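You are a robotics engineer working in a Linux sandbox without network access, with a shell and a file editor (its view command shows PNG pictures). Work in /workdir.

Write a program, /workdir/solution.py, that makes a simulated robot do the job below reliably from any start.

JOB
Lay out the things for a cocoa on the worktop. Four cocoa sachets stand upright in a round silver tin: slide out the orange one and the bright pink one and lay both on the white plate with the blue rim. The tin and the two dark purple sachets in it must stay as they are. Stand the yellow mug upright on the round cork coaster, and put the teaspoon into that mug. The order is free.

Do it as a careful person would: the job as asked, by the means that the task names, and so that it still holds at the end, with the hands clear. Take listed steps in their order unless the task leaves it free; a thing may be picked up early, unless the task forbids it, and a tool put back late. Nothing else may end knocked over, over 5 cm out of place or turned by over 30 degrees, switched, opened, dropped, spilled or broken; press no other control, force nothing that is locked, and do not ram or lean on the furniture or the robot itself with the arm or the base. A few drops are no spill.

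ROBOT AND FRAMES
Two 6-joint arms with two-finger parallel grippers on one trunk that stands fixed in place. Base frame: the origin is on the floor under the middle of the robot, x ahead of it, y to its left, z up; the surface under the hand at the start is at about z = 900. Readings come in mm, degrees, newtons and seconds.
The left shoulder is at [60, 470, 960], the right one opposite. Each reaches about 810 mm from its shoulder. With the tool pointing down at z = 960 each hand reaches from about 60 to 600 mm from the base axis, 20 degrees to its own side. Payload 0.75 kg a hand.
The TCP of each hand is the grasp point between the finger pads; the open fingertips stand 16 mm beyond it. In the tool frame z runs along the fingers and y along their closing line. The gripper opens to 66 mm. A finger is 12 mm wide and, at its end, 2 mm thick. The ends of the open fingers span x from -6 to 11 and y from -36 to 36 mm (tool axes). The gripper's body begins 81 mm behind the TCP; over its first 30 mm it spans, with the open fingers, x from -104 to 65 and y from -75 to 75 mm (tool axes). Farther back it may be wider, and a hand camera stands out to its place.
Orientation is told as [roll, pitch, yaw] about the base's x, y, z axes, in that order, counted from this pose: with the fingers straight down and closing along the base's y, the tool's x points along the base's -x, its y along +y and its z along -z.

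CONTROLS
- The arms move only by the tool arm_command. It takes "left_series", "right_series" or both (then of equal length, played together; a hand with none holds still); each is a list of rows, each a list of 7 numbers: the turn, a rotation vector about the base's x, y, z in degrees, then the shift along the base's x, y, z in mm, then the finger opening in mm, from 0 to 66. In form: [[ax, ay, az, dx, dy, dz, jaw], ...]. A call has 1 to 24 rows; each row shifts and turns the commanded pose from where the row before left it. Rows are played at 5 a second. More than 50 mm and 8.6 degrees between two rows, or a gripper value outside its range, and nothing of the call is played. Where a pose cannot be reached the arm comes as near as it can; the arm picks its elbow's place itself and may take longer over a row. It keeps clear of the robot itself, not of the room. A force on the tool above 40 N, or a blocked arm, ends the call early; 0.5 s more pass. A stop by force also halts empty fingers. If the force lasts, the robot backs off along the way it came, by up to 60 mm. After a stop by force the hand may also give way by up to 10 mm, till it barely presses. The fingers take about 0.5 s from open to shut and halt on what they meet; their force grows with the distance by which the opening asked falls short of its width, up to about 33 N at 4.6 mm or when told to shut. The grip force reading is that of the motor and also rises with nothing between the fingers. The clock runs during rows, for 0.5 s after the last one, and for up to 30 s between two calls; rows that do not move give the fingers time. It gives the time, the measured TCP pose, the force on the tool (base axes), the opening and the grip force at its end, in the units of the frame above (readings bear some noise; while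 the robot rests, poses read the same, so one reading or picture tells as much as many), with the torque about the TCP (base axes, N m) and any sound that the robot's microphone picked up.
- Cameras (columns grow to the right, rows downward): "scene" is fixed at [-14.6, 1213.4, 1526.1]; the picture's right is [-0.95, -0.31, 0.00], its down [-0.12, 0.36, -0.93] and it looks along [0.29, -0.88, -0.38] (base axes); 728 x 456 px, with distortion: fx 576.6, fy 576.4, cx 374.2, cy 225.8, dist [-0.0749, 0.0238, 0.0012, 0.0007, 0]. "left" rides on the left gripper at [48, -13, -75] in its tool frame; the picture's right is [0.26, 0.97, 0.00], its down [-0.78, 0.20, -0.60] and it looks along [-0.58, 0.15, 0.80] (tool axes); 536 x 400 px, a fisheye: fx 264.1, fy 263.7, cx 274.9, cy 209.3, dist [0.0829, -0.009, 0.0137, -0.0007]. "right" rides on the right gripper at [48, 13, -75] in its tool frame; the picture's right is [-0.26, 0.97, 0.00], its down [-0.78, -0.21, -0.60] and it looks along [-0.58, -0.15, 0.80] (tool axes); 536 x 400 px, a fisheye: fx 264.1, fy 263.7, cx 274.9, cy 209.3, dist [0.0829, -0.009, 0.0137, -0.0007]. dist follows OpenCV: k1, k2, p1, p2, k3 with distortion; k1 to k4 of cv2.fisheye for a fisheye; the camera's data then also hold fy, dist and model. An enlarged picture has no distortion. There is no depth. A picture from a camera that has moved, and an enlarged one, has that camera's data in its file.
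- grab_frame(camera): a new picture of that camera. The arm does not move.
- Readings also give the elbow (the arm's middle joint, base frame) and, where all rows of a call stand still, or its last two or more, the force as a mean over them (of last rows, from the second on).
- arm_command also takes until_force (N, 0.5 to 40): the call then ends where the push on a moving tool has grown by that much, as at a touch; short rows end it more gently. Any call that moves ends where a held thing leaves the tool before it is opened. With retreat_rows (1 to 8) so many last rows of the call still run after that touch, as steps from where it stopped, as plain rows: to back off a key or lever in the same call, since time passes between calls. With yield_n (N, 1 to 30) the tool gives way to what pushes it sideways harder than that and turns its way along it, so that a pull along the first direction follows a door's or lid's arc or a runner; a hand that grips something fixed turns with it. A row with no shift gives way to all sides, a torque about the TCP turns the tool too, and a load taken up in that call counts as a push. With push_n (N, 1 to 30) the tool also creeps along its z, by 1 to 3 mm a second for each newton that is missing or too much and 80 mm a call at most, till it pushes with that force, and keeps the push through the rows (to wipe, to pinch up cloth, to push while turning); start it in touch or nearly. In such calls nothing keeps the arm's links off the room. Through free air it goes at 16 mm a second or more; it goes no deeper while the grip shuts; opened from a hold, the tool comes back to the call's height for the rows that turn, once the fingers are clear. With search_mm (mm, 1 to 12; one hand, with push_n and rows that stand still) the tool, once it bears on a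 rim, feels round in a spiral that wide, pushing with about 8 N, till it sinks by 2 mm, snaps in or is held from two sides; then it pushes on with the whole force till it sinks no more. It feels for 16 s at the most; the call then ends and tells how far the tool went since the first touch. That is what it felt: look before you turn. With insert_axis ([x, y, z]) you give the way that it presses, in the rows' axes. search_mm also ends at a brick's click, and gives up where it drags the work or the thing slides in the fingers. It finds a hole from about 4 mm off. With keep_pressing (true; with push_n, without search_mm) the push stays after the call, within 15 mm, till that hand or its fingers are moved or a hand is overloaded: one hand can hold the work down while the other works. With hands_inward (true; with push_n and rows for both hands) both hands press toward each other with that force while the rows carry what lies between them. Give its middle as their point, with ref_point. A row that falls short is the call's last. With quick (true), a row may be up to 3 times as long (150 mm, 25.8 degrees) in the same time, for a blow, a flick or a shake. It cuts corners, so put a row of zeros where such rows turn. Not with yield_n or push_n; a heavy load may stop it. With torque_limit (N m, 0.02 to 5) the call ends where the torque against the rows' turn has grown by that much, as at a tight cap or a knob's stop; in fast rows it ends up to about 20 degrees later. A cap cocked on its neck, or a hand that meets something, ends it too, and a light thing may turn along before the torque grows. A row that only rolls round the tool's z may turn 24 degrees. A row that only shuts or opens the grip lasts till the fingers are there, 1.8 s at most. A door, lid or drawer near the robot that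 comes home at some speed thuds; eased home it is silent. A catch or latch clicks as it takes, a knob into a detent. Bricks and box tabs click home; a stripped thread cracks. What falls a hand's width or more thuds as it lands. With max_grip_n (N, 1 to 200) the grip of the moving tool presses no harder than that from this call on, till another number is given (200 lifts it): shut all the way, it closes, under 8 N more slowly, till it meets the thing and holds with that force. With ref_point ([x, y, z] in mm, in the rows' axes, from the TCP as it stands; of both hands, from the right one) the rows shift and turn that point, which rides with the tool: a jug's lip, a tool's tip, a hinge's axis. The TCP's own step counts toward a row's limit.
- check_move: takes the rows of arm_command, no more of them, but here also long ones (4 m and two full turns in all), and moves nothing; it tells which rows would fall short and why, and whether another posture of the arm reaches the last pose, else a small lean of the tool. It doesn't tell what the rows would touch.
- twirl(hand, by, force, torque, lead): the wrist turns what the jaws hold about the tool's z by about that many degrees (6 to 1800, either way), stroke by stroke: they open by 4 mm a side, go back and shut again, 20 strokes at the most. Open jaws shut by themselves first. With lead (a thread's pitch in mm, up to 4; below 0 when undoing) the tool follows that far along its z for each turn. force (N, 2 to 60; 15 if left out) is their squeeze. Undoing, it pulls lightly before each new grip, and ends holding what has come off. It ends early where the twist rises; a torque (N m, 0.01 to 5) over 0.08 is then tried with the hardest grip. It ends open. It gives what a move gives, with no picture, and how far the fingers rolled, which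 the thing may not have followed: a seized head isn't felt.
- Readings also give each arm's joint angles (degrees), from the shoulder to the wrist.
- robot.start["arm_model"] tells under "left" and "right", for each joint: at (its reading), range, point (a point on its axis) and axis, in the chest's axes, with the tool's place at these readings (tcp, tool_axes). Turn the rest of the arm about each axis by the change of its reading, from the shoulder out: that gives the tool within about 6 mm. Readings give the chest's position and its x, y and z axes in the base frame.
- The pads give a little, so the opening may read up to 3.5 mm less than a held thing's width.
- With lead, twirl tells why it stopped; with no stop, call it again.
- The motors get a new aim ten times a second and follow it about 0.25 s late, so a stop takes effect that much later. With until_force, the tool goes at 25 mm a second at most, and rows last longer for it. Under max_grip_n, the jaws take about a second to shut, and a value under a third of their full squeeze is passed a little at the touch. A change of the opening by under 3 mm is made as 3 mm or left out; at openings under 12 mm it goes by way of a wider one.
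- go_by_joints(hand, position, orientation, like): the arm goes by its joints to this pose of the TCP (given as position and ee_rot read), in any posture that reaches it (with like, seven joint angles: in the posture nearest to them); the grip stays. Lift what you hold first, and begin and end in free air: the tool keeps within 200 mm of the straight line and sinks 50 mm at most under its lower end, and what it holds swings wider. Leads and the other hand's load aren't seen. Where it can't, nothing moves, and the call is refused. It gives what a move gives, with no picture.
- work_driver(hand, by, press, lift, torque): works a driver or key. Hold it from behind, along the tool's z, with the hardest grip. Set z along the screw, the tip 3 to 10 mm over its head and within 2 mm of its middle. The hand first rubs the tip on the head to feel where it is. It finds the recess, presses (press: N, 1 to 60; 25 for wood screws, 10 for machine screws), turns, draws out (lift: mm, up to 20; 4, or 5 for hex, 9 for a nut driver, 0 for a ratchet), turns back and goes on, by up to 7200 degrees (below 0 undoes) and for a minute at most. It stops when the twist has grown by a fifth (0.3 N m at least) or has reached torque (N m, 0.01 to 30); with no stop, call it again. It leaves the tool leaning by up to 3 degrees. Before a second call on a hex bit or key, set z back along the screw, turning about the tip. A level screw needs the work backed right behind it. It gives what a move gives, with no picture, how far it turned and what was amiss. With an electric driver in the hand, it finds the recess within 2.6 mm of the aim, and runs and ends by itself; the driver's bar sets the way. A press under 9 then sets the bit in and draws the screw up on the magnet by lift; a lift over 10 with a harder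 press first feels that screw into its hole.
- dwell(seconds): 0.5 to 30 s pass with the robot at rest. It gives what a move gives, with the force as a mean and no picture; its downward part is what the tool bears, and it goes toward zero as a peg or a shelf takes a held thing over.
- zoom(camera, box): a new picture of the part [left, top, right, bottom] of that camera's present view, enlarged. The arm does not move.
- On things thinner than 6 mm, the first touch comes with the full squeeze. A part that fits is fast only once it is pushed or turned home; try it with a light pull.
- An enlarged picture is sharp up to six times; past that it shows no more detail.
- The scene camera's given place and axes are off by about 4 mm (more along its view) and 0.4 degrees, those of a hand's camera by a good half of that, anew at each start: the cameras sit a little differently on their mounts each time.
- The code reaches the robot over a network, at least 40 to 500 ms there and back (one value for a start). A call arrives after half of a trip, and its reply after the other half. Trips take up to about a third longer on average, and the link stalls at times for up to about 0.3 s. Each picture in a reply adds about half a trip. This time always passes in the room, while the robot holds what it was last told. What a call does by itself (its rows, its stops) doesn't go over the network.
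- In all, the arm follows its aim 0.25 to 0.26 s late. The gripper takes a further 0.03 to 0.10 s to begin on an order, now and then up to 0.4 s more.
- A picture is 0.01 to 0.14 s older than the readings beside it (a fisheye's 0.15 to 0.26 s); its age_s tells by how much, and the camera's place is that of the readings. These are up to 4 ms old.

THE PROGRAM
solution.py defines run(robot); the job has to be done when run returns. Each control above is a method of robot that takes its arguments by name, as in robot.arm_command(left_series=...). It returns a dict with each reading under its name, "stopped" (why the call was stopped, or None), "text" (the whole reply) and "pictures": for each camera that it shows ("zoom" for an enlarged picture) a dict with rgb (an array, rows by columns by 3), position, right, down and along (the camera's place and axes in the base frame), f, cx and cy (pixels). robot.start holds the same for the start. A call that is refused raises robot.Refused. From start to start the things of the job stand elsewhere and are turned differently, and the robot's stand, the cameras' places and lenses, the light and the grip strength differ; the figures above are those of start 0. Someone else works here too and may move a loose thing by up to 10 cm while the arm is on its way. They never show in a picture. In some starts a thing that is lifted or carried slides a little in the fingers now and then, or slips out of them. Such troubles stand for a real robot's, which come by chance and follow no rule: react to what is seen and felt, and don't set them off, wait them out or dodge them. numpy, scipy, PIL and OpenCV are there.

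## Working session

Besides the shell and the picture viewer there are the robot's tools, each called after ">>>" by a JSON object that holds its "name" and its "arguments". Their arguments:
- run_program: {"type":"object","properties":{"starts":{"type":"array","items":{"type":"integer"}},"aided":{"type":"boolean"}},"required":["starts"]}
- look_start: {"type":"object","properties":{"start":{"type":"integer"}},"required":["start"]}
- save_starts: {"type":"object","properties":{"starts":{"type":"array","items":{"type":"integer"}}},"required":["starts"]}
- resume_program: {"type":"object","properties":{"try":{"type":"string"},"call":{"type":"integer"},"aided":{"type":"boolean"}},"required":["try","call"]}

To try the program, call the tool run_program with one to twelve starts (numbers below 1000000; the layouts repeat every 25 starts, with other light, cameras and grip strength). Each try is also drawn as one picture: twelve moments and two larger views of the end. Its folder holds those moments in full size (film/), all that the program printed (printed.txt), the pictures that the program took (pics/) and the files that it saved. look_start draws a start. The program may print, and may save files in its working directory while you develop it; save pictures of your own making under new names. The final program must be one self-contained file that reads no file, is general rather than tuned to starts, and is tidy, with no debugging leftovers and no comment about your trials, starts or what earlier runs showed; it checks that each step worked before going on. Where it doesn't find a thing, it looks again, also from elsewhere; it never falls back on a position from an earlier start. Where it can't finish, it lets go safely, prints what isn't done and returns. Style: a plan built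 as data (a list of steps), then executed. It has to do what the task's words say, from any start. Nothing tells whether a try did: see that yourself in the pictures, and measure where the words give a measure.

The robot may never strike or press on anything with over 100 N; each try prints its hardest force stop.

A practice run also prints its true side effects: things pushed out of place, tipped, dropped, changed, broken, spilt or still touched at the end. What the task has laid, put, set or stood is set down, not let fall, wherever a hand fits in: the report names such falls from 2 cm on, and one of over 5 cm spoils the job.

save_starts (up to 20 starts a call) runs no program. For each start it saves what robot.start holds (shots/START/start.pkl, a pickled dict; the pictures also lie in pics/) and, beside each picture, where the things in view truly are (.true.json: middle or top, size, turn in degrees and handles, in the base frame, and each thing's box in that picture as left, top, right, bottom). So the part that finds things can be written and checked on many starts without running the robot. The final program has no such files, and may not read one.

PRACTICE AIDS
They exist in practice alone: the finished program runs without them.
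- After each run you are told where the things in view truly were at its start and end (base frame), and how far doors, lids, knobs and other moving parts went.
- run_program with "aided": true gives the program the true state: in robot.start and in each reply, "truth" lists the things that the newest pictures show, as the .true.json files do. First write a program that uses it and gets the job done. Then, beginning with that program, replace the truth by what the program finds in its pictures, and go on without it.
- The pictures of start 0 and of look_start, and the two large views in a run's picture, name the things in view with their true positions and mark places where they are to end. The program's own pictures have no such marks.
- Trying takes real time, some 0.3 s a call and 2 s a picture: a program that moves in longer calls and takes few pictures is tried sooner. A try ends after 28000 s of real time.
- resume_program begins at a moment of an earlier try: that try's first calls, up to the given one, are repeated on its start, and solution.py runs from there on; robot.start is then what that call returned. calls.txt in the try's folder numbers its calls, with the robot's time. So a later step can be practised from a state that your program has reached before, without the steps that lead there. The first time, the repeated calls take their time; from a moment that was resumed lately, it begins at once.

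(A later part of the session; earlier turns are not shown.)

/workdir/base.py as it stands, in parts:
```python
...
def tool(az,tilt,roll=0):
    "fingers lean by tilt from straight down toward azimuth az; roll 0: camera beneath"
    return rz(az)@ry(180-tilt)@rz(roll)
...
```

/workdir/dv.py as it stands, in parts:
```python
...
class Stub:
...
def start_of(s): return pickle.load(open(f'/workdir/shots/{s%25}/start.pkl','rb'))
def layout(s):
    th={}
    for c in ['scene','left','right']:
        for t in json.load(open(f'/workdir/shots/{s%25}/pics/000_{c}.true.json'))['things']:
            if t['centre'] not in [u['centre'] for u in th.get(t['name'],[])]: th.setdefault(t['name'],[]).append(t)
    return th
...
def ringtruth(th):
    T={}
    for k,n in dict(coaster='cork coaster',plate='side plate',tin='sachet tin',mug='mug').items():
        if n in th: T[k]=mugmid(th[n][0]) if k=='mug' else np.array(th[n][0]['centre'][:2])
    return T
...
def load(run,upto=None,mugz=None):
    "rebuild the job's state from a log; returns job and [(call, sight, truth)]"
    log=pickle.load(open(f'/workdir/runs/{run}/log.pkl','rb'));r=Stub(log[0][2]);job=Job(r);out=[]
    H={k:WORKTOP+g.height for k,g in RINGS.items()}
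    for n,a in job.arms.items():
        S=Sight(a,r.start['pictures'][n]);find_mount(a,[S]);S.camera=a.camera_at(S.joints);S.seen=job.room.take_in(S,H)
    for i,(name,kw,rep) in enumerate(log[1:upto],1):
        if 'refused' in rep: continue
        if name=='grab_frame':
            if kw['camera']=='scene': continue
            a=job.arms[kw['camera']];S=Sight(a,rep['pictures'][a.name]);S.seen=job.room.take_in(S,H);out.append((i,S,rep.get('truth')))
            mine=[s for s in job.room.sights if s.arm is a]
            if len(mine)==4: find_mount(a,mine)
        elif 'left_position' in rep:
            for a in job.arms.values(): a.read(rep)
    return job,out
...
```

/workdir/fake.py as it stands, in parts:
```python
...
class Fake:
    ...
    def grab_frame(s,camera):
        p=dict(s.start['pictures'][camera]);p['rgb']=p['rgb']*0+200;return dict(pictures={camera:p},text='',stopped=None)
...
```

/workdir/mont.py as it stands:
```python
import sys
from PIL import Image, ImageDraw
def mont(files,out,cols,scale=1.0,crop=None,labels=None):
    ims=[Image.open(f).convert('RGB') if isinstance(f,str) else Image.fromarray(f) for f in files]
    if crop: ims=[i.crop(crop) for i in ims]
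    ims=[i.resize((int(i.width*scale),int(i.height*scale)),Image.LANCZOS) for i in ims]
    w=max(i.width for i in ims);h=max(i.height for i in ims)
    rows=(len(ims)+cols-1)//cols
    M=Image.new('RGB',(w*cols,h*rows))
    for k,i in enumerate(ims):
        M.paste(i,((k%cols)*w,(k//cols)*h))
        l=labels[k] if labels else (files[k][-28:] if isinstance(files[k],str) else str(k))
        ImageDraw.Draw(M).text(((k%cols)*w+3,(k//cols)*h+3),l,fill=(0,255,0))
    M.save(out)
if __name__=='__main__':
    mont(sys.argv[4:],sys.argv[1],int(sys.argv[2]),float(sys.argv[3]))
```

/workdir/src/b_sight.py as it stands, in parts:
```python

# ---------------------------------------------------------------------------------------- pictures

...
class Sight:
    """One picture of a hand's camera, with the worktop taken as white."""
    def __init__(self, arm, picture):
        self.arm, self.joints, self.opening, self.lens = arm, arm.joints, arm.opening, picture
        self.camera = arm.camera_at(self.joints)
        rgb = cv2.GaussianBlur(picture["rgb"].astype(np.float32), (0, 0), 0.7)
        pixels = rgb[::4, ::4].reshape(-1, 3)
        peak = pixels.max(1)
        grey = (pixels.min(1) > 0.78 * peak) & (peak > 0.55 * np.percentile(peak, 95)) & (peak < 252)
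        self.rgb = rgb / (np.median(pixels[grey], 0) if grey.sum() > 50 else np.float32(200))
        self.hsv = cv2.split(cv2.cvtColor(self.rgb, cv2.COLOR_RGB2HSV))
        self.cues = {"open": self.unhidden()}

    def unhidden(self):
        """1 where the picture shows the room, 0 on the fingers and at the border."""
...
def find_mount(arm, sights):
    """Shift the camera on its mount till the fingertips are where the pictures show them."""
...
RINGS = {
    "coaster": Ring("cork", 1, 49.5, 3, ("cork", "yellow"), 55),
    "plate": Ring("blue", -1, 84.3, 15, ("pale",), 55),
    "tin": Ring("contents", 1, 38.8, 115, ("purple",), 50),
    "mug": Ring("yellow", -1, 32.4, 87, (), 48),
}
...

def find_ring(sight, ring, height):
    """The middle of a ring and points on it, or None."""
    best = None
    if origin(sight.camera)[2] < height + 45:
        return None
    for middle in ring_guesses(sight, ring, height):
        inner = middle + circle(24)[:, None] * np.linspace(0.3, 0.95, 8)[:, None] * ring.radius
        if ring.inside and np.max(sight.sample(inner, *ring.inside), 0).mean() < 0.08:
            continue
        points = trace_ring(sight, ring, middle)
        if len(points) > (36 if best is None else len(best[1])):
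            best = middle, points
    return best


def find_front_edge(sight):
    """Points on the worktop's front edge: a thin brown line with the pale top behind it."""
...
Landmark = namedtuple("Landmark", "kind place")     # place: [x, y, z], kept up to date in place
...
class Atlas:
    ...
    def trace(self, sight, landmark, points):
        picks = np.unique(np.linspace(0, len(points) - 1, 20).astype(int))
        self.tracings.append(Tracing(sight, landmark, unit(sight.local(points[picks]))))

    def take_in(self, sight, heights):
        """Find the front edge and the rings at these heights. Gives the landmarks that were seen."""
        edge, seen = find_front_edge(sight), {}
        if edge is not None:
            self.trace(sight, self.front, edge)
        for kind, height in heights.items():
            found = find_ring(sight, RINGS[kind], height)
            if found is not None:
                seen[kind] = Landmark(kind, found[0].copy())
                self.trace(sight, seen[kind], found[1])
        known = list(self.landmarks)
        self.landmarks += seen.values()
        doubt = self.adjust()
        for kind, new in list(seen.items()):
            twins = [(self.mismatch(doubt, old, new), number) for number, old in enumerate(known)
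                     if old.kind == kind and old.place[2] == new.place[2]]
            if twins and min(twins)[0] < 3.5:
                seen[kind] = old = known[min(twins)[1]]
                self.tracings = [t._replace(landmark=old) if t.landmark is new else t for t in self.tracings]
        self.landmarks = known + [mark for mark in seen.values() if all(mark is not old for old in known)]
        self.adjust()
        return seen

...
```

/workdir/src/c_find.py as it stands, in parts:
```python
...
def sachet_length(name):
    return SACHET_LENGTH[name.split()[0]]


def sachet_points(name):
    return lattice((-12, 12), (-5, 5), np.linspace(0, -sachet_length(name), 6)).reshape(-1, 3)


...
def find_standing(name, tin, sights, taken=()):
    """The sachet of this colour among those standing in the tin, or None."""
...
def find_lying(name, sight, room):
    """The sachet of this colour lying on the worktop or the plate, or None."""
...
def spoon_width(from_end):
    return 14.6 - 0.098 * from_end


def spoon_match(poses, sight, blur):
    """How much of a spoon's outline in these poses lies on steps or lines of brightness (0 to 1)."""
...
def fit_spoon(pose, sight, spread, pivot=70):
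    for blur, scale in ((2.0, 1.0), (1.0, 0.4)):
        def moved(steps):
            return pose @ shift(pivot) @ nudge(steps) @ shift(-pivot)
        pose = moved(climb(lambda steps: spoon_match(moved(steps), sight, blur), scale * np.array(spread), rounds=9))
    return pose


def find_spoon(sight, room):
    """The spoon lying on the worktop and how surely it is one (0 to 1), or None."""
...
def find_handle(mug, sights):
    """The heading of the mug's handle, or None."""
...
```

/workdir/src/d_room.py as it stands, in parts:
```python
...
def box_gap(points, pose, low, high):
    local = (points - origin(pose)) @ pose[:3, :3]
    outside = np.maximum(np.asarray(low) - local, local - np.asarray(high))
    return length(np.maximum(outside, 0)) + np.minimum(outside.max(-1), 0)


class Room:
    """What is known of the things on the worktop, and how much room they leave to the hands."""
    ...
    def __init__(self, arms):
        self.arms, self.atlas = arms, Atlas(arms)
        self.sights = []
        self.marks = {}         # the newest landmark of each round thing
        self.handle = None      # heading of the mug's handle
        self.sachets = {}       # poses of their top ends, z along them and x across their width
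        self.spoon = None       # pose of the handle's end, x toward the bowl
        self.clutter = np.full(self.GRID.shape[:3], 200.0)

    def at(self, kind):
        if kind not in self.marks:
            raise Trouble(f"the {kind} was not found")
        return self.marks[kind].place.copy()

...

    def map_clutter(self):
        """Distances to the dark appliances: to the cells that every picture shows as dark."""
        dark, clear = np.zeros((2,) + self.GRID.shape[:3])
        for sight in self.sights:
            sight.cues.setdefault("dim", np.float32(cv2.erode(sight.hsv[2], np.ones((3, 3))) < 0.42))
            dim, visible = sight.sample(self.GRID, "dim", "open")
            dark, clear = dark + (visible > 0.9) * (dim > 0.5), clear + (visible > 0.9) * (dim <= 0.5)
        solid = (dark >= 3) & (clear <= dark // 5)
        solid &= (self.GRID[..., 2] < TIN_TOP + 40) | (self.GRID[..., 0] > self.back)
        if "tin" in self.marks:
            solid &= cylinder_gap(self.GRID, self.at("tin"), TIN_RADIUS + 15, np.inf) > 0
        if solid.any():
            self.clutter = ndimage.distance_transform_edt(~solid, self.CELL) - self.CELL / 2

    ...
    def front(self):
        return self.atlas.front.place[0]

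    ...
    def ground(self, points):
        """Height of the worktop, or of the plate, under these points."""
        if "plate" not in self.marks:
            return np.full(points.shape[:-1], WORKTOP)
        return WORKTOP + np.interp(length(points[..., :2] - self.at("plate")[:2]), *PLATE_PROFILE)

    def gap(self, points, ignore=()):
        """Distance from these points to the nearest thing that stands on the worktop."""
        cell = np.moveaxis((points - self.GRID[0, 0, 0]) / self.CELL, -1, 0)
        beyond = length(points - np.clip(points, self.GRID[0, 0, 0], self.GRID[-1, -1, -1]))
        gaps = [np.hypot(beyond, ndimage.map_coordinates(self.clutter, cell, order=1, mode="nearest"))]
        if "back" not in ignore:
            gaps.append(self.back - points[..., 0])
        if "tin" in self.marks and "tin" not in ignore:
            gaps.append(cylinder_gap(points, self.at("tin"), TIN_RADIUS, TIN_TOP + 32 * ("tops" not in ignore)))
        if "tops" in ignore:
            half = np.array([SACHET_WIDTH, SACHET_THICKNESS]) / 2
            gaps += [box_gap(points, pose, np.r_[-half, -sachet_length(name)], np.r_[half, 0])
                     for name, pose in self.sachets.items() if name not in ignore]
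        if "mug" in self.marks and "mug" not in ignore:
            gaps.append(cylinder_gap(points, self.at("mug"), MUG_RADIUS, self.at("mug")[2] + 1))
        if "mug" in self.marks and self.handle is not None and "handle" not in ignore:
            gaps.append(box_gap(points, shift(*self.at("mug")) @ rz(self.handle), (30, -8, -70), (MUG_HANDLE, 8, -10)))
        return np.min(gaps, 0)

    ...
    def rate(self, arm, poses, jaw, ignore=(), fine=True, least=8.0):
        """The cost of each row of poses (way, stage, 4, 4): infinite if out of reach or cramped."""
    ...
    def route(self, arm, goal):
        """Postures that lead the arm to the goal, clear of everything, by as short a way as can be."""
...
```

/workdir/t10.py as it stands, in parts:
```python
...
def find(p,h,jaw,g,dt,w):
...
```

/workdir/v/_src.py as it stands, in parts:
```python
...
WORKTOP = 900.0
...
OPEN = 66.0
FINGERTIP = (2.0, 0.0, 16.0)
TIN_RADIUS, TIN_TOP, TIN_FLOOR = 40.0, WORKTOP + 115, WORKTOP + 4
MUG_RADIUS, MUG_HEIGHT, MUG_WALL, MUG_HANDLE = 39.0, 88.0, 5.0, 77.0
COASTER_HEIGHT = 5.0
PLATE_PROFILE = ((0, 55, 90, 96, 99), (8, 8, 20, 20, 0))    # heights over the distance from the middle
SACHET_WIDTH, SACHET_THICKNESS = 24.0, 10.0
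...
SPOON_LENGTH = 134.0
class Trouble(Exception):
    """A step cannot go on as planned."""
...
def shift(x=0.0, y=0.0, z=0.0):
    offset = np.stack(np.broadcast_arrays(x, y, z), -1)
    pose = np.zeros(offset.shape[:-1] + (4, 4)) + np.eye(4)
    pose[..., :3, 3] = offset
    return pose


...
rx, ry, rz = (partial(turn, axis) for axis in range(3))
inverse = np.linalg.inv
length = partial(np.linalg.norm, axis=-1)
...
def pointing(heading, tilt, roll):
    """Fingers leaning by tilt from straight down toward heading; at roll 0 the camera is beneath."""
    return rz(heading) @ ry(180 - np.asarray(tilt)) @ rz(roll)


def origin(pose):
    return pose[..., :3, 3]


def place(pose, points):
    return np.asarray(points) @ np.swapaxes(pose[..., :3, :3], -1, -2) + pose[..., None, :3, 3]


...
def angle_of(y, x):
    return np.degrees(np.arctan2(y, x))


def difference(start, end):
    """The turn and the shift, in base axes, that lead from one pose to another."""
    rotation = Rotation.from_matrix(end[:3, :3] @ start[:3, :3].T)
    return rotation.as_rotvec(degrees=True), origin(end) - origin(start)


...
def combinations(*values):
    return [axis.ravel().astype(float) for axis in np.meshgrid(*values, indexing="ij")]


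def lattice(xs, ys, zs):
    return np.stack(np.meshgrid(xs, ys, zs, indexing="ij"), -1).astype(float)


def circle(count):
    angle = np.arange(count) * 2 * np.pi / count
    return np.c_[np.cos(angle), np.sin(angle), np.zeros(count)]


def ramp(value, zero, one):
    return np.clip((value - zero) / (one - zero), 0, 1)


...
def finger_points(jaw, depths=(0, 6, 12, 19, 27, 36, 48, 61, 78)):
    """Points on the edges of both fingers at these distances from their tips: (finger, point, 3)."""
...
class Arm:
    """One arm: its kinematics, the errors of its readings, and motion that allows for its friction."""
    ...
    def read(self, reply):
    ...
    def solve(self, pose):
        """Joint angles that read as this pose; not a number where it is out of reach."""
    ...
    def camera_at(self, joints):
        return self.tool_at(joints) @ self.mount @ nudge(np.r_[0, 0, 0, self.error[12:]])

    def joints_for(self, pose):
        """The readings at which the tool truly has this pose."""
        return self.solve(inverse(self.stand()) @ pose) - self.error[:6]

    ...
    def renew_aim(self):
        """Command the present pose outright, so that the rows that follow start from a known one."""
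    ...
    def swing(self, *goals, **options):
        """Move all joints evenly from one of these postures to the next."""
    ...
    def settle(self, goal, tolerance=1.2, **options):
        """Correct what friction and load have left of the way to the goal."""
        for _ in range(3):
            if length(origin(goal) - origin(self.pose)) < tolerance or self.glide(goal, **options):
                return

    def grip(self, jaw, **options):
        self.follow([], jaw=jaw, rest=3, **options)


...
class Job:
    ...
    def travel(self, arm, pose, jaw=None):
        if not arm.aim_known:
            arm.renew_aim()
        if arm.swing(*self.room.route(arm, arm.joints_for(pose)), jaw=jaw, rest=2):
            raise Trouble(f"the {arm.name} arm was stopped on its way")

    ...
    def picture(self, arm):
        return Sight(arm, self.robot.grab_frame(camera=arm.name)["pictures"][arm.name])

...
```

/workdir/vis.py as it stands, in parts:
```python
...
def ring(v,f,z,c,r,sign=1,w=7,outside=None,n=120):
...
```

```bash
cd /workdir && python3 - <<'E'
s=open('src/b_sight.py').read()
a=s.index('    def take_in(self, sight, heights):');b=s.index('        known = list(self.landmarks)')
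s=s[:a]+'''    def take_in(self, sight, edge, rings):
        """Add the front edge and the rings of one picture. Gives the landmarks that they belong to."""
        seen = {kind: Landmark(kind, middle) for kind, (middle, _) in rings.items()}
        for kind, (_, points) in rings.items():
            self.trace(sight, seen[kind], points)
        if edge is not None:
            self.trace(sight, self.front, edge)
'''+s[b:]
s=s.replace('''def find_ring(sight, ring, height):
    """The middle of a ring and points on it, or None."""
    best = None
''','''def find_ring(sight, ring):
    """The middle of a ring and points on it, or None."""
    best, height = None, WORKTOP + ring.height
''').replace("best = middle, points","best = middle.copy(), points")
open('src/b_sight.py','w').write(s)
s=open('src/d_room.py').read()
a=s.index('    def take_in(');b=s.index('    def map_clutter')
s=s[:a]+'''    def take_in(self, sight):
        """Learn what a picture tells of the round things and of the arm that took it."""
        rings = {kind: found for kind, ring in RINGS.items() if (found := find_ring(sight, ring))}
        coaster = rings["coaster"][0] if "coaster" in rings else self.at("coaster") if "coaster" in self.marks else None
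        if "mug" in rings and coaster is not None and length((rings["mug"][0] - coaster)[:2]) < 55:
            rings["mug"][0][2] += COASTER_HEIGHT
        sight.seen = self.atlas.take_in(sight, find_front_edge(sight), rings)
        self.marks.update(sight.seen)
        self.sights.append(sight)
        for each in self.sights:
            each.camera = each.arm.camera_at(each.joints)
        if "mug" in sight.seen:
            self.handle = find_handle(self.at("mug"), self.showing("mug"))

    def showing(self, kind):
        """The last pictures of a round thing in its present place."""
        return [sight for sight in self.sights[self.untouched:] if sight.seen.get(kind) is self.marks[kind]][-3:]

    def touched(self):
        """Note that the pictures so far may no longer show things as they are."""
        self.untouched = len(self.sights)

'''+s[b:]
s=s.replace("        self.sights = []\n","        self.sights, self.untouched = [], 0\n")
a=s.index('        if "tops" in ignore:');b=s.index('        if "mug" in self.marks and "mug" not in ignore')
s=s[:a]+'''        half = np.array([SACHET_WIDTH, SACHET_THICKNESS]) / 2
        gaps += [box_gap(points, pose, np.r_[-half, -sachet_length(name)], np.r_[half, 0])
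                 for name, pose in self.sachets.items()
                 if name not in ignore and ("tops" in ignore or not is_standing(pose))]
'''+s[b:]
open('src/d_room.py','w').write(s)
s=open('src/c_find.py').read()
s=s.replace('''def sachet_points(name):''','''def is_standing(sachet):
    return sachet[2, 2] > 0.7


def sachet_points(name):''')
open('src/c_find.py','w').write(s)
s=open('src/b_sight.py').read()
s=s.replace('''        self.cues = {"open": self.unhidden()}
''','''        self.cues, self.seen = {"open": self.unhidden()}, {}
''')
open('src/b_sight.py','w').write(s)
s=open('dv.py').read()
s=s.replace("S.seen=job.room.take_in(S,H)","job.room.take_in(S)")
open('dv.py','w').write(s)
E
cat > src/e_job.py <<'E'


# ---------------------------------------------------------------------------------------- planning

# A way to take hold: the tool's pose in the thing's frame, the opening before and the width to be
# felt after closing, and the things that the hand may come close to.
Grasp = namedtuple("Grasp", "arm local jaw width ignore")


def cheapest(cost, what):
    if not np.isfinite(np.min(cost, initial=np.inf)):
        raise Trouble(f"no way to {what}")
    return np.argmin(cost)


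def tip_at(inset):
    """From a point between the pads, this far from the fingers' ends, to the tool."""
    return shift(-FINGERTIP[0], 0, inset - FINGERTIP[2])


def raised(pose, height):
    return shift(z=height) @ pose


def ready(pose, share=1.0):
    """Where the hand stops to look before it goes in, and where it draws back to."""
    return raised(pose, 30 * share) @ shift(z=-50 * share)


def approach_cost(room, arm, poses, jaw, ignore):
    stages = np.stack([ready(poses, share) for share in (0.6, 0.3, 0.12, 0)], 1)
    cost = room.rate(arm, stages, jaw, ignore)
    usable = np.isfinite(cost)
    cost[usable] += room.rate(arm, ready(poses[usable])[:, None], OPEN, fine=False, least=5) / 4
    return cost


def effort(arm, poses):
    return np.nan_to_num(length(arm.joints_for(poses) - arm.joints)) / 150


def grasp_standing(room, arm, name):
    """Pinch the top of a sachet in the tin, slanting, so that the hand can later lay it flat."""
    sachet = room.sachets[name]
    quarter, skew, tilt, roll, inset, depth = combinations(
        range(4), (-20, 0, 20), range(35, 66, 5), (0, 180), (3, 5, 8), (9, 12))
    local = shift(z=-depth) @ pointing(90 * quarter + skew, tilt, roll) @ tip_at(inset)
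    poses, ignore = sachet @ local, ("tops", name)
    width = np.where(quarter % 2, SACHET_WIDTH, SACHET_THICKNESS)
    jaw = width + 10 + np.abs(skew) / 4
    cost = (((tilt - 53) / 9) ** 2 + (roll == 0) * 2 + np.abs(skew) / 4 + (8 - inset) / 3 + (12 - depth) / 4
            + room.rate(arm, raised(poses, TIN_TOP - TIN_FLOOR + 18)[:, None], OPEN, fine=False))
    for opening in np.unique(jaw):
        part = (jaw == opening) & np.isfinite(cost)
        cost[part] += approach_cost(room, arm, poses[part], opening, ignore)
    best = cheapest(cost, f"take the {name} sachet from the tin")
    return Grasp(arm, local[best], jaw[best], width[best], ignore)


def grasp_lying(room, name):
    """Pinch a lying sachet from above, near its middle."""
    sachet, size = room.sachets[name], sachet_length(name)
    flat = abs(sachet[2, 1]) > abs(sachet[2, 0])
    along, tilt, roll = combinations((0, -20, 20, -45, 45), range(-45, 46, 15), (0, 180))
    spots = origin(sachet @ shift(z=along - size / 2))
    poses = shift(*spots.T) @ pointing(angle_of(sachet[1, 2], sachet[0, 2]), tilt, roll) @ tip_at(0)
    lowest = place(poses, finger_points(0).reshape(-1, 3))[..., 2].min(1)
    poses = raised(poses, np.maximum(spots[:, 2] - (4 if flat else 9), room.ground(spots) - 2) - lowest)
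    width = SACHET_WIDTH if flat else SACHET_THICKNESS
    cost = np.array([approach_cost(room, arm, poses, width + 14, (name,)) + (along / 20) ** 2 + (tilt / 30) ** 2
                     + effort(arm, poses) + 20 * (arm.name == "right") for arm in room.arms])
    hand, best = np.unravel_index(cheapest(cost, f"pick the {name} sachet up"), cost.shape)
    return Grasp(room.arms[hand], inverse(sachet) @ poses[best], width + 14, width, (name,))


def sachet_laying(room, grasp, name, held):
    """The tool's pose that lays a held sachet beside the plate's middle, clear of the other one."""
    plate, size = room.at("plate"), sachet_length(name)
    other = next((pose for key, pose in room.sachets.items() if key != name and not is_standing(pose)), None)
    parallel = 0 if other is None else angle_of(other[1, 2], other[0, 2])
    heading, aside, edge, pitch = combinations(
        parallel + np.arange(0, 360, 15), (-34, -20, 20, 34), (0, 180, *range(45, 136, 15), *range(-135, -44, 15)),
        (0, 5, 10))
    sachets = (shift(plate[0], plate[1]) @ rz(heading) @ shift(y=aside) @ ry(90 - pitch) @ rz(90 + edge)
               @ shift(z=size / 2))
    points = place(sachets, sachet_points(name))
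    drop = (room.ground(points) - points[..., 2]).max(1)
    sachets, points = raised(sachets, drop), points + drop[:, None, None] * [0, 0, 1]
    poses = sachets @ inverse(held)
    cost = (np.abs(aside) - 20) / 7 + (pitch / 4) ** 2 + 8 * np.sin(np.radians(edge)) ** 8
    cost += np.where(room.gap(points, (name,)).min(1) > 6, effort(grasp.arm, poses), np.inf)
    usable = np.isfinite(cost) & (poses[:, 2, 2] < -0.3)
    cost[~usable] = np.inf
    cost[usable] += approach_cost(room, grasp.arm, poses[usable], grasp.jaw, (name,))
    return poses[cheapest(cost, f"lay the {name} sachet on the plate")]


MUG_POINTS = np.concatenate([MUG_RADIUS * circle(12) - [0, 0, down] for down in (0, 40, 80)]
                            + [[[MUG_HANDLE, y, -down] for y in (-7, 7) for down in (25, 55)]])
MUG_LIFT = 22.0


def mug_frame(room):
    """The middle of the mug's rim, with x toward the handle."""
    if room.handle is None:
        raise Trouble("the mug's handle was not seen")
    return shift(*room.at("mug")) @ rz(room.handle)


def mug_way(room, twist, bow):
    """The mug's poses on its low way to the coaster: turning by twist, and bowing toward the robot."""
    start = mug_frame(room)
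    end = np.r_[room.at("coaster")[:2], WORKTOP + COASTER_HEIGHT + RINGS["mug"].height]
    share = np.linspace(0, 1, 7)
    middles = origin(start) + share[:, None] * (end - origin(start))
    x = middles[:, 0] - np.multiply.outer(bow, np.sin(np.pi * share))
    way = shift(x, middles[:, 1], np.maximum(middles[:, 2], end[2] - COASTER_HEIGHT + MUG_LIFT))
    way = way @ rz(room.handle + np.multiply.outer(twist, share))
    return np.concatenate([way, (shift(*end) @ rz(room.handle + np.asarray(twist)))[..., None, :, :]], -3)


def mug_carrying(room):
    """A grasp on the mug's wall, one finger inside, and a twist and bow for the way that go with it."""
    twists, bows = combinations(range(-120, 121, 20), (0, 45))
    ways = mug_way(room, twists, bows)
    gaps = room.gap(place(ways, MUG_POINTS), ("mug", "handle", "back"))[:, 1:].min((1, 2))
    way_cost = np.where(gaps > -4, (np.maximum(28 - gaps, 0) / 7) ** 2 + (twists / 70) ** 2 + bows / 30, np.inf)
    around, tilt, roll = combinations(range(60, 301, 15), range(-40, 41, 10), (0, 180))
    local = (rz(around) @ shift(MUG_RADIUS - MUG_WALL, 0, -13) @ pointing(90, tilt, roll) @ tip_at(10))
    jaw, ignore, options = 30, ("mug",), []
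    for arm in room.arms:
        poses = mug_frame(room) @ local
        cost = (tilt / 22) ** 2 + np.abs(np.sin(np.radians(around))) + effort(arm, poses)
        cost += approach_cost(room, arm, poses, jaw, ignore)
        for k in np.argsort(cost)[:60]:
            if np.isfinite(cost[k]):
                stages = ways[:, ::2] @ local[k], ways[:, -1:] @ local[k], ready(ways[:, -1:] @ local[k])
                total = cost[k] + way_cost + room.rate(arm, np.concatenate(stages, 1), jaw, ("mug", "handle"))
                options.append((total.min(), Grasp(arm, local[k], jaw, MUG_WALL, ignore),
                                twists[total.argmin()], bows[total.argmin()]))
    return options[cheapest([option[0] for option in options], "carry the mug")][1:]


SPOON_POINTS = np.array([(x, y, 4) for x in np.linspace(0, SPOON_LENGTH, 7) for y in (-8, 8)])


def spoon_insertions(room, arm, held):
    """Poses of the tool that hang a held spoon into the mug, bowl first, and their costs."""
    heading, lean, drop = combinations(range(0, 360, 15), (-16, -8, 0, 8, 16), (4, 12))
    spoons = (shift(*room.at("mug")) @ rz(heading) @ shift(z=-30) @ ry(90 + lean)
              @ shift(-SPOON_LENGTH + 53 - drop, 0, -3))
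    poses = spoons @ inverse(held)
    stages = np.stack([poses, raised(poses, 50), raised(poses, 108), ready(poses)], 1)
    return poses, room.rate(arm, stages, 24) + (lean / 10) ** 2 + (drop - 4) / 3


def spoon_pinches(from_end, tilt, roll):
    """Poses of the tool in the spoon's frame with the fingers' lowest corners on the worktop."""
    local = pointing(0, tilt, roll)
    tips = place(local, finger_points(0, (0,)).reshape(-1, 3))
    weight = np.exp(-(tips[..., 2] - tips[..., 2].min(1, keepdims=True)))
    return shift(from_end - (tips[..., 0] * weight).sum(1) / weight.sum(1), 0, -tips[..., 2].min(1)) @ local


def grasp_spoon(room, spoon):
    """A pinch on the spoon's handle from which it can be hung into the mug, and its cost."""
    from_end, tilt, roll = combinations((10, 18, 26, 36), range(0, 56, 8), (0, 180))
    local, jaw, options = spoon_pinches(from_end, tilt, roll), 26, []
    for arm in room.arms:
        cost = ((from_end - 24) / 12) ** 2 + ((tilt - 24) / 16) ** 2 + (roll == 0) * 1.5
        cost += approach_cost(room, arm, spoon @ local, jaw, ())
        for k in np.argsort(cost)[:24]:
            if cost[k] < min((option[0] for option in options), default=np.inf):
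                total = cost[k] + spoon_insertions(room, arm, inverse(local[k]))[1].min()
                options.append((total, Grasp(arm, local[k], jaw, spoon_width(from_end[k]), ())))
    return min(options, key=lambda option: option[0], default=(np.inf, None))


# ----------------------------------------------------------------------------------------- the job

# Where each hand looks from at first, and where it waits: x, y, z, heading, tilt, roll.
SURVEY = {
    "right": [(330, -215, 1135, 45, 15, 0), (380, -100, 1140, 68, 43, 180), (410, -290, 1140, 50, 43, 180)],
    "left": [(330, 300, 1125, -40, 10, 30), (350, 320, 1140, -60, 43, 170), (390, 140, 1150, -66, 43, 180)],
}
WAITING = {"right": (310, -400, 1150, 40, 35, 150), "left": (310, 420, 1150, -40, 35, -150)}


class Job:
    def __init__(self, robot):
        self.robot = robot
        self.left, self.right = Arm(robot, "left"), Arm(robot, "right")
        self.room = Room((self.left, self.right))
        self.working = None

    # -- moving and looking

    def travel(self, arm, pose, jaw=None):
        """Bring a hand to a pose by a free way, after the other one has stood aside."""
        if self.working not in (None, arm):
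            other, self.working = self.working, None
            if abs(other.pose[1, 3]) < 280:
                self.go_to_station(other, WAITING[other.name])
        self.working = arm
        if not arm.aim_known:
            arm.renew_aim()
        if arm.swing(*self.room.route(arm, arm.joints_for(pose)), jaw=jaw, rest=2):
            raise Trouble(f"the {arm.name} arm was stopped on its way")

    def go_to_station(self, arm, station):
        self.travel(arm, shift(*station[:3]) @ pointing(*station[3:]))

    def glide(self, arm, *poses, **options):
        if arm.glide(*poses, **options):
            raise Trouble(f"the {arm.name} hand was stopped")

    def look(self, arm):
        sight = Sight(arm, self.robot.grab_frame(camera=arm.name)["pictures"][arm.name])
        self.room.take_in(sight)
        return sight

    def look_at(self, arm, target, distance=200, slant=0):
        """Take a picture of this point, from above as far as the arm can."""
        slants, bearing, spin, distances = combinations(
            (0, 12, 24, 36), range(0, 360, 45), range(0, 360, 15), (distance, distance + 45))
        camera = shift(*target) @ pointing(bearing, slants, spin) @ shift(z=-distances) @ rx(-19)
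        poses = camera @ inverse(arm.mount)
        cost = self.room.rate(arm, poses[:, None], OPEN, fine=False, least=18) + 1.5 * effort(arm, poses)
        cost += ((slants - slant) / 22) ** 2 + (distances - distance) / 60
        cost += 3 * ramp(self.room.gap(np.linspace(target, origin(camera), 8)[2:], ("back",)).min(0), 25, 0)
        self.travel(arm, poses[cheapest(cost, "look at the worktop")], jaw=None if len(arm.load) else OPEN)
        return self.look(arm)

    def nearer_arm(self, point):
        return self.left if point[1] > -10 else self.right

    def search(self, find, what, places):
        """Look at these places and then all over the worktop, till find gives something."""
        x = (self.room.front + self.room.back) / 2
        for k, point in enumerate([*places, *lattice((x - 50, x + 50), (150, 350, -50, -250), [WORKTOP]).reshape(-1, 3)]):
            try:
                found = find(self.look_at(self.nearer_arm(point), point, 260 if k else 200))
            except Trouble:
                continue
            if found is not None:
                return found
        raise Trouble(f"the {what} was not found")

    def find_round(self, kind):
        places = [self.room.at(kind)] * 2 if kind in self.room.marks else []
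        self.search(lambda sight: sight.seen.get(kind), kind, places)

    def survey(self):
        for arm in self.room.arms:
            sight = Sight(arm, self.robot.start["pictures"][arm.name])
            find_mount(arm, [sight])
            sight.camera = arm.camera_at(sight.joints)
            self.room.take_in(sight)
        self.go_to_station(self.left, SURVEY["left"][0])
        for arm in (self.right, self.left):
            for station in SURVEY[arm.name]:
                self.go_to_station(arm, station)
                self.look(arm)
            find_mount(arm, [sight for sight in self.room.sights if sight.arm is arm])
        self.room.map_clutter()
        for kind in RINGS:
            if kind not in self.room.marks:
                self.find_round(kind)

    # -- taking hold and letting go

    def go_in(self, grasp, pose):
        arm = grasp.arm
        arm.grip(grasp.jaw)
        self.glide(arm, ready(pose, 0.3), step=14)
        arm.settle(ready(pose, 0.3), 2.0)
        self.room.touched()

    def close(self, grasp, force, points):
        grasp.arm.grip(0, max_grip_n=force)
        grasp.arm.load = place(inverse(grasp.local), points)
        self.check_hold(grasp)

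    def check_hold(self, grasp):
        if not max(0.35 * grasp.width, grasp.width - 7) < grasp.arm.opening < grasp.width + 5:
            raise Trouble(f"the {grasp.arm.name} hand holds nothing of the right width")

    def let_go(self, arm, jaw, away):
        arm.grip(jaw)
        arm.load = np.zeros((0, 3))
        self.room.touched()
        self.glide(arm, *away, step=14, learn=False)

    def recover(self):
        for arm in self.room.arms:
            if arm.jaw < OPEN:
                self.let_go(arm, min(arm.opening + 14, OPEN), [raised(arm.pose, 50)])

    # -- sachets

    def see_tin_contents(self):
        room, standing = self.room, {}
        sights = room.showing("tin")
        for name in ("pink", "orange", "purple", "purple too") if sights else ():
            pose = find_standing(name, room.at("tin"), sights, [standing[key] for key in standing if key == "purple"])
            if pose is not None:
                standing[name] = pose
        room.sachets = {name: pose for name, pose in room.sachets.items() if not is_standing(pose)} | standing

    def take_standing(self, name):
        room, arm = self.room, self.left
        for _ in range(3):
            expected, grasp = room.sachets[name], grasp_standing(room, arm, name)
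            self.travel(arm, ready(expected @ grasp.local), jaw=OPEN)
            self.look(arm)
            self.see_tin_contents()
            if name not in room.sachets:
                raise Trouble(f"the {name} sachet is not in the tin")
            grasp = grasp_standing(room, arm, name)
            pose = room.sachets[name] @ grasp.local
            rotation, offset = difference(arm.pose, ready(pose))
            if length(rotation) < 25 and length(offset) < 25:
                break
        else:
            raise Trouble(f"the {name} sachet does not stay put")
        self.go_in(grasp, pose)
        self.glide(arm, pose, step=6)
        arm.settle(pose)
        grasp = grasp._replace(local=inverse(room.sachets[name]) @ arm.pose)
        self.close(grasp, 12, sachet_points(name))
        del room.sachets[name]
        start = arm.pose
        self.glide(arm, raised(start, 30), step=8)
        self.glide(arm, raised(start, TIN_TOP - TIN_FLOOR + 18), step=12)
        return grasp

    def lay_sachet(self, name):
        room = self.room
        if not room.showing("tin"):
            self.find_round("tin")
        self.see_tin_contents()
        if name not in room.sachets:
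            raise Trouble(f"the {name} sachet was not found")
        grasp = self.take_standing(name)
        arm = grasp.arm
        self.check_hold(grasp)
        self.look(arm)
        pose = sachet_laying(room, grasp, name, inverse(grasp.local))
        self.travel(arm, raised(pose, 45))
        self.look(arm)
        self.check_hold(grasp)
        self.glide(arm, raised(pose, 12), step=12)
        arm.settle(raised(pose, 12), 2.0)
        self.glide(arm, pose, step=6, learn=False)
        self.let_go(arm, grasp.jaw, [ready(pose, 0.4), ready(pose)])

    def sachet_on_plate(self, name):
        room = self.room
        pose = find_lying(name, self.look_at(self.left, room.at("plate"), 250), room)
        if pose is None:
            return False
        room.sachets[name] = pose
        return length(place(pose, sachet_points(name))[:, :2] - room.at("plate")[:2]).max() < PLATE_PROFILE[0][-1]

    # -- mug

    def stand_mug(self):
        room = self.room
        self.find_round("mug")
        for _ in range(3):
            expected, (grasp, twist, bow) = room.at("mug"), mug_carrying(room)
            arm = grasp.arm
            self.travel(arm, ready(mug_frame(room) @ grasp.local), jaw=OPEN)
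            if "mug" not in self.look(arm).seen:
                self.find_round("mug")
            elif length(room.at("mug") - expected) < 8:
                break
        else:
            raise Trouble("the mug does not stay put")
        pose = mug_frame(room) @ grasp.local
        self.go_in(grasp, pose)
        self.glide(arm, pose, step=8)
        arm.settle(pose, 2.0)
        way = mug_way(room, twist, bow) @ grasp.local
        self.close(grasp, 200, MUG_POINTS)
        self.glide(arm, way[0], step=8)
        arm.settle(way[0], 3.0)
        self.look(arm)
        self.check_hold(grasp)
        self.glide(arm, *way[1:-1], step=20)
        arm.settle(way[-2], 2.0)
        self.look(arm)
        self.glide(arm, raised(way[-1], -3), step=5, learn=False)
        self.let_go(arm, grasp.jaw, [ready(way[-1], 0.5), ready(way[-1])])

    def mug_on_coaster(self):
        room = self.room
        sight = self.look_at(self.right, room.at("coaster") + [0, 0, 60], 220, slant=24)
        return "mug" in sight.seen and length((room.at("mug") - room.at("coaster"))[:2]) < 10

    # -- spoon

    def see_spoon(self, sight, sure=0.28):
        found = find_spoon(sight, self.room)
        return found[0] if found is not None and found[1] > sure else None

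    def put_spoon(self):
        room = self.room
        guesses = [found for sight in room.sights[2:8] if (found := find_spoon(sight, room))]
        guesses.sort(key=lambda found: -found[1])
        room.spoon = guesses[0][0]
        for _ in range(3):
            expected = room.spoon
            cost, grasp = grasp_spoon(room, expected)
            cheapest(cost, "pick the spoon up")
            arm = grasp.arm
            self.travel(arm, ready(expected @ grasp.local), jaw=OPEN)
            sight = self.look(arm)
            room.spoon = fit_spoon(expected, sight, (3, 3, 0, 0, 0, 2))
            if spoon_match(room.spoon[None], sight, 1.5)[0] > 0.4:
                break
            room.spoon = self.search(self.see_spoon, "spoon", [origin(expected @ shift(SPOON_LENGTH / 2))])
        pose = room.spoon @ grasp.local
        self.go_in(grasp, pose)
        self.glide(arm, raised(pose, 5), step=6)
        arm.settle(raised(pose, 5))
        self.glide(arm, raised(pose, -4), step=3, learn=False)
        self.close(grasp, 200, SPOON_POINTS)
        self.glide(arm, raised(pose, 15), raised(pose, 50), step=10)
        self.look(arm)
        self.check_hold(grasp)
        poses, cost = spoon_insertions(room, arm, inverse(grasp.local))
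        pose = poses[cheapest(cost + effort(arm, poses), "put the spoon into the mug")]
        self.travel(arm, raised(pose, 108))
        arm.settle(raised(pose, 108), 2.0)
        self.look(arm)
        self.check_hold(grasp)
        self.glide(arm, raised(pose, 20), step=14)
        self.glide(arm, pose, step=6, learn=False)
        self.let_go(arm, 30, [ready(pose, 0.5), ready(pose)])

    def spoon_in_mug(self):
        self.look_at(self.right, self.room.at("mug"), 200)
        return True
E
cat > src/z_run.py <<'E'


Step = namedtuple("Step", "goal do done arguments")
PLAN = [
    Step("the pink sachet on the plate", Job.lay_sachet, Job.sachet_on_plate, ("pink",)),
    Step("the orange sachet on the plate", Job.lay_sachet, Job.sachet_on_plate, ("orange",)),
    Step("the mug on the coaster", Job.stand_mug, Job.mug_on_coaster, ()),
    Step("the spoon in the mug", Job.put_spoon, Job.spoon_in_mug, ()),
]


def run(robot):
    job = Job(robot)
    job.survey()
    for step in PLAN:
        try:
            step.do(job, *step.arguments)
            print(step.goal, step.done(job, *step.arguments))
        except Trouble as trouble:
            print(step.goal, trouble)
            job.recover()
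    job.go_to_station(job.working, WAITING[job.working.name])
E
cat > tplan.py <<'E'
from dv import *
def world(s,rng=None):
    th=layout(s);T=ringtruth(th);job=Job(Stub(start_of(s)));room=job.room;room.atlas.front.place[0]=262
    for k,g in RINGS.items(): room.marks[k]=Landmark(k,np.r_[T[k],900+g.height].astype(float))
    y0=T['tin'][1];G=room.GRID;x,y,z=np.moveaxis(G,-1,0)
    solid=((x>440)&(abs(y-y0-200)<15)&(z>930)&(z<1040))|(np.hypot(x-655,y-y0-200)<125)|((x>540)&(abs(y-y0+160)<85)&(z<1090))|((x>520)&(abs(y-y0+160)<15)&(abs(z-1063)<10))|((x>516)&(y>y0+430))
    room.clutter=ndimage.distance_transform_edt(~solid,8)-4
    room.handle=th['mug'][0]['yaw'];t=th['teaspoon'][0];room.spoon=shift(*t['centre'][:2],900)@rz(t['yaw'])@shift(-67)
    for n,a,L in (('pink',113,141),('orange',203,135),('purple',293,141),('purple too',23,135)): room.sachets[n]=shift(*T['tin'],904+L)@rz(a)@shift(23)@rz(90)
    for a in room.arms: w=WAITING[a.name];a.joints=a.solve(shift(*w[:3])@pointing(*w[3:]))
    return job,room
def desc(p):
    z=p[:3,2];az=angle_of(z[1],z[0]);t=np.degrees(np.arccos(np.clip(-z[2],-1,1)));M=inverse(pointing(az,t,0))@p
    return '%s h%.0f t%.0f r%.0f'%(origin(p).round().astype(int),az,t,angle_of(M[1,0],M[0,0]))
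if __name__=='__main__':
  for s in map(int,sys.argv[2:]) if sys.argv[2:] else range(25):
    job,room=world(s);L=job.left;t0=time.time();o=[]
    try:
      if 's' in sys.argv[1]:
        for n in ('pink','orange'):
            g=grasp_standing(room,L,n);p=room.sachets[n]@g.local;del room.sachets[n];q=L.joints;L.joints=L.joints_for(raised(p,129));lay=sachet_laying(room,g,n,inverse(g.local));room.sachets[n]=S=lay@inverse(g.local)
            L.load=place(inverse(g.local),sachet_points(n));L.jaw=L.opening=g.width;room.route(L,L.joints_for(raised(lay,45)));L.load=L.load[:0];L.joints=q
            o+=[desc(p),'w%d'%g.width,'->',desc(lay),'edge%.0f pitch%.0f |'%(np.degrees(np.arcsin(abs(S[2,0]))),np.degrees(np.arcsin(S[2,2])))]
      if 'm' in sys.argv[1]:
        g,tw,bow=mug_carrying(room);o+=[g.arm.name,desc(mug_frame(room)@g.local),'tw%d bow%d'%(tw,bow)]
        room.marks['mug']=Landmark('mug',np.r_[room.at('coaster')[:2],992.]);room.handle+=tw
        for n in ('pink','orange'): room.sachets.pop(n,0)
        c,g=grasp_spoon(room,room.spoon);o+=['| spoon %.1f'%c]
        if np.isfinite(c):
            P,cc=spoon_insertions(room,g.arm,inverse(g.local));o+=[g.arm.name,desc(room.spoon@g.local),'->',desc(P[cc.argmin()])]
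    except Trouble as e: o.append(str(e))
    print(s,*o,'%.1fs'%(time.time()-t0))
E
python3 tplan.py s 0 2 3 11 14 18 21 23 24; python3 tplan.py m
```

```text
0 [ 406   32 1039] h-67 t55 r180 w24 -> [329 267 932] h75 t35 r0 edge0 pitch-0 | [ 396   -2 1033] h-67 t55 r180 w10 -> [365 261 944] h36 t41 r-50 edge60 pitch5 | 1.3s
2 [ 406   82 1039] h-67 t55 r180 w24 -> [331 327 932] h90 t35 r0 edge0 pitch-0 | [ 396   48 1033] h-67 t55 r180 w10 -> [367 452 944] h-51 t41 r50 edge60 pitch5 | 1.3s
3 [ 406   82 1039] h-67 t55 r180 w24 -> [345 290 932] h75 t35 r0 edge0 pitch-0 | [ 396   48 1033] h-67 t55 r180 w10 -> [381 284 944] h36 t41 r-50 edge60 pitch5 | 1.2s
11 [ 406   32 1039] h-67 t55 r180 w24 -> [323 202 932] h75 t35 r0 edge0 pitch-0 | [ 396   -2 1033] h-67 t55 r180 w10 -> [359 196 944] h36 t41 r-50 edge60 pitch5 | 1.1s
14 [ 406  132 1039] h-67 t55 r180 w24 -> [358 295 932] h75 t35 r0 edge0 pitch-0 | [ 396   98 1033] h-67 t55 r180 w10 -> [394 289 944] h36 t41 r-50 edge60 pitch5 | 1.2s
18 [ 406   82 1039] h-67 t55 r180 w24 -> [308 233 932] h75 t35 r0 edge0 pitch-0 | [ 396   48 1033] h-67 t55 r180 w10 -> [375 344 944] h-66 t41 r50 edge60 pitch5 | 1.2s
21 [ 406   82 1039] h-67 t55 r180 w24 -> [331 362 932] h75 t35 r0 edge0 pitch-0 | [ 396   48 1033] h-67 t55 r180 w10 -> [367 356 944] h36 t41 r-50 edge60 pitch5 | 1.2s
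23 [ 406  132 1039] h-67 t55 r180 w24 -> [367 299 932] h75 t35 r0 edge0 pitch-0 | [ 396   98 1033] h-67 t55 r180 w10 -> [403 293 944] h36 t41 r-50 edge60 pitch5 | 1.2s
24 [ 406   82 1039] h-67 t55 r180 w24 -> [311 205 932] h75 t35 r0 edge0 pitch-0 | [ 396   48 1033] h-67 t55 r180 w10 -> [378 316 944] h-66 t41 r50 edge60 pitch5 | 1.1s
0 right [ 361 -213  980] h-156 t0 r180 tw20 bow0 | spoon 2.2 right [288  49 916] h98 t8 r180 -> [ 390 -104 1022] h-15 t82 r-0 0.5s
1 right [ 358 -242  980] h101 t10 r-180 tw-20 bow0 | spoon 1.5 right [299  28 918] h66 t24 r0 -> [ 435  -77 1021] h-0 t66 r180 0.4s
2 right [ 322 -181  980] h-94 t0 r-0 tw0 bow0 | spoon 0.0 left [283 103 916] h74 t24 r180 -> [ 385  -72 1024] h-15 t66 r-0 0.5s
3 right [ 358 -287  980] h-56 t0 r-0 tw0 bow0 | spoon 0.1 left [282 141 916] h-85 t24 r180 -> [ 303  -65 1024] h-45 t66 r-0 0.6s
4 right [ 351 -216  980] h13 t10 r-0 tw40 bow0 | spoon 2.4 right [321  40 915] h78 t32 r180 -> [ 445  -97 1043] h-0 t58 r-0 0.3s
5 right [ 366 -309  980] h-7 t0 r-0 tw-40 bow0 | spoon 0.3 left [303 116 916] h-87 t16 r180 -> [ 419  -95 1023] h-15 t74 r-0 0.4s
6 right [ 402 -265  980] h-51 t0 r-0 tw0 bow0 | spoon inf 0.4sTraceback (most recent call last):
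  File "/workdir/tplan.py", line 17, in <module>
    job,room=world(s);L=job.left;t0=time.time();o=[]
             ~~~~~^^^
  File "/workdir/tplan.py", line 4, in world
    for k,g in RINGS.items(): room.marks[k]=Landmark(k,np.r_[T[k],900+g.height].astype(float))
                                                             ~^^^
KeyError: 'tin'
```

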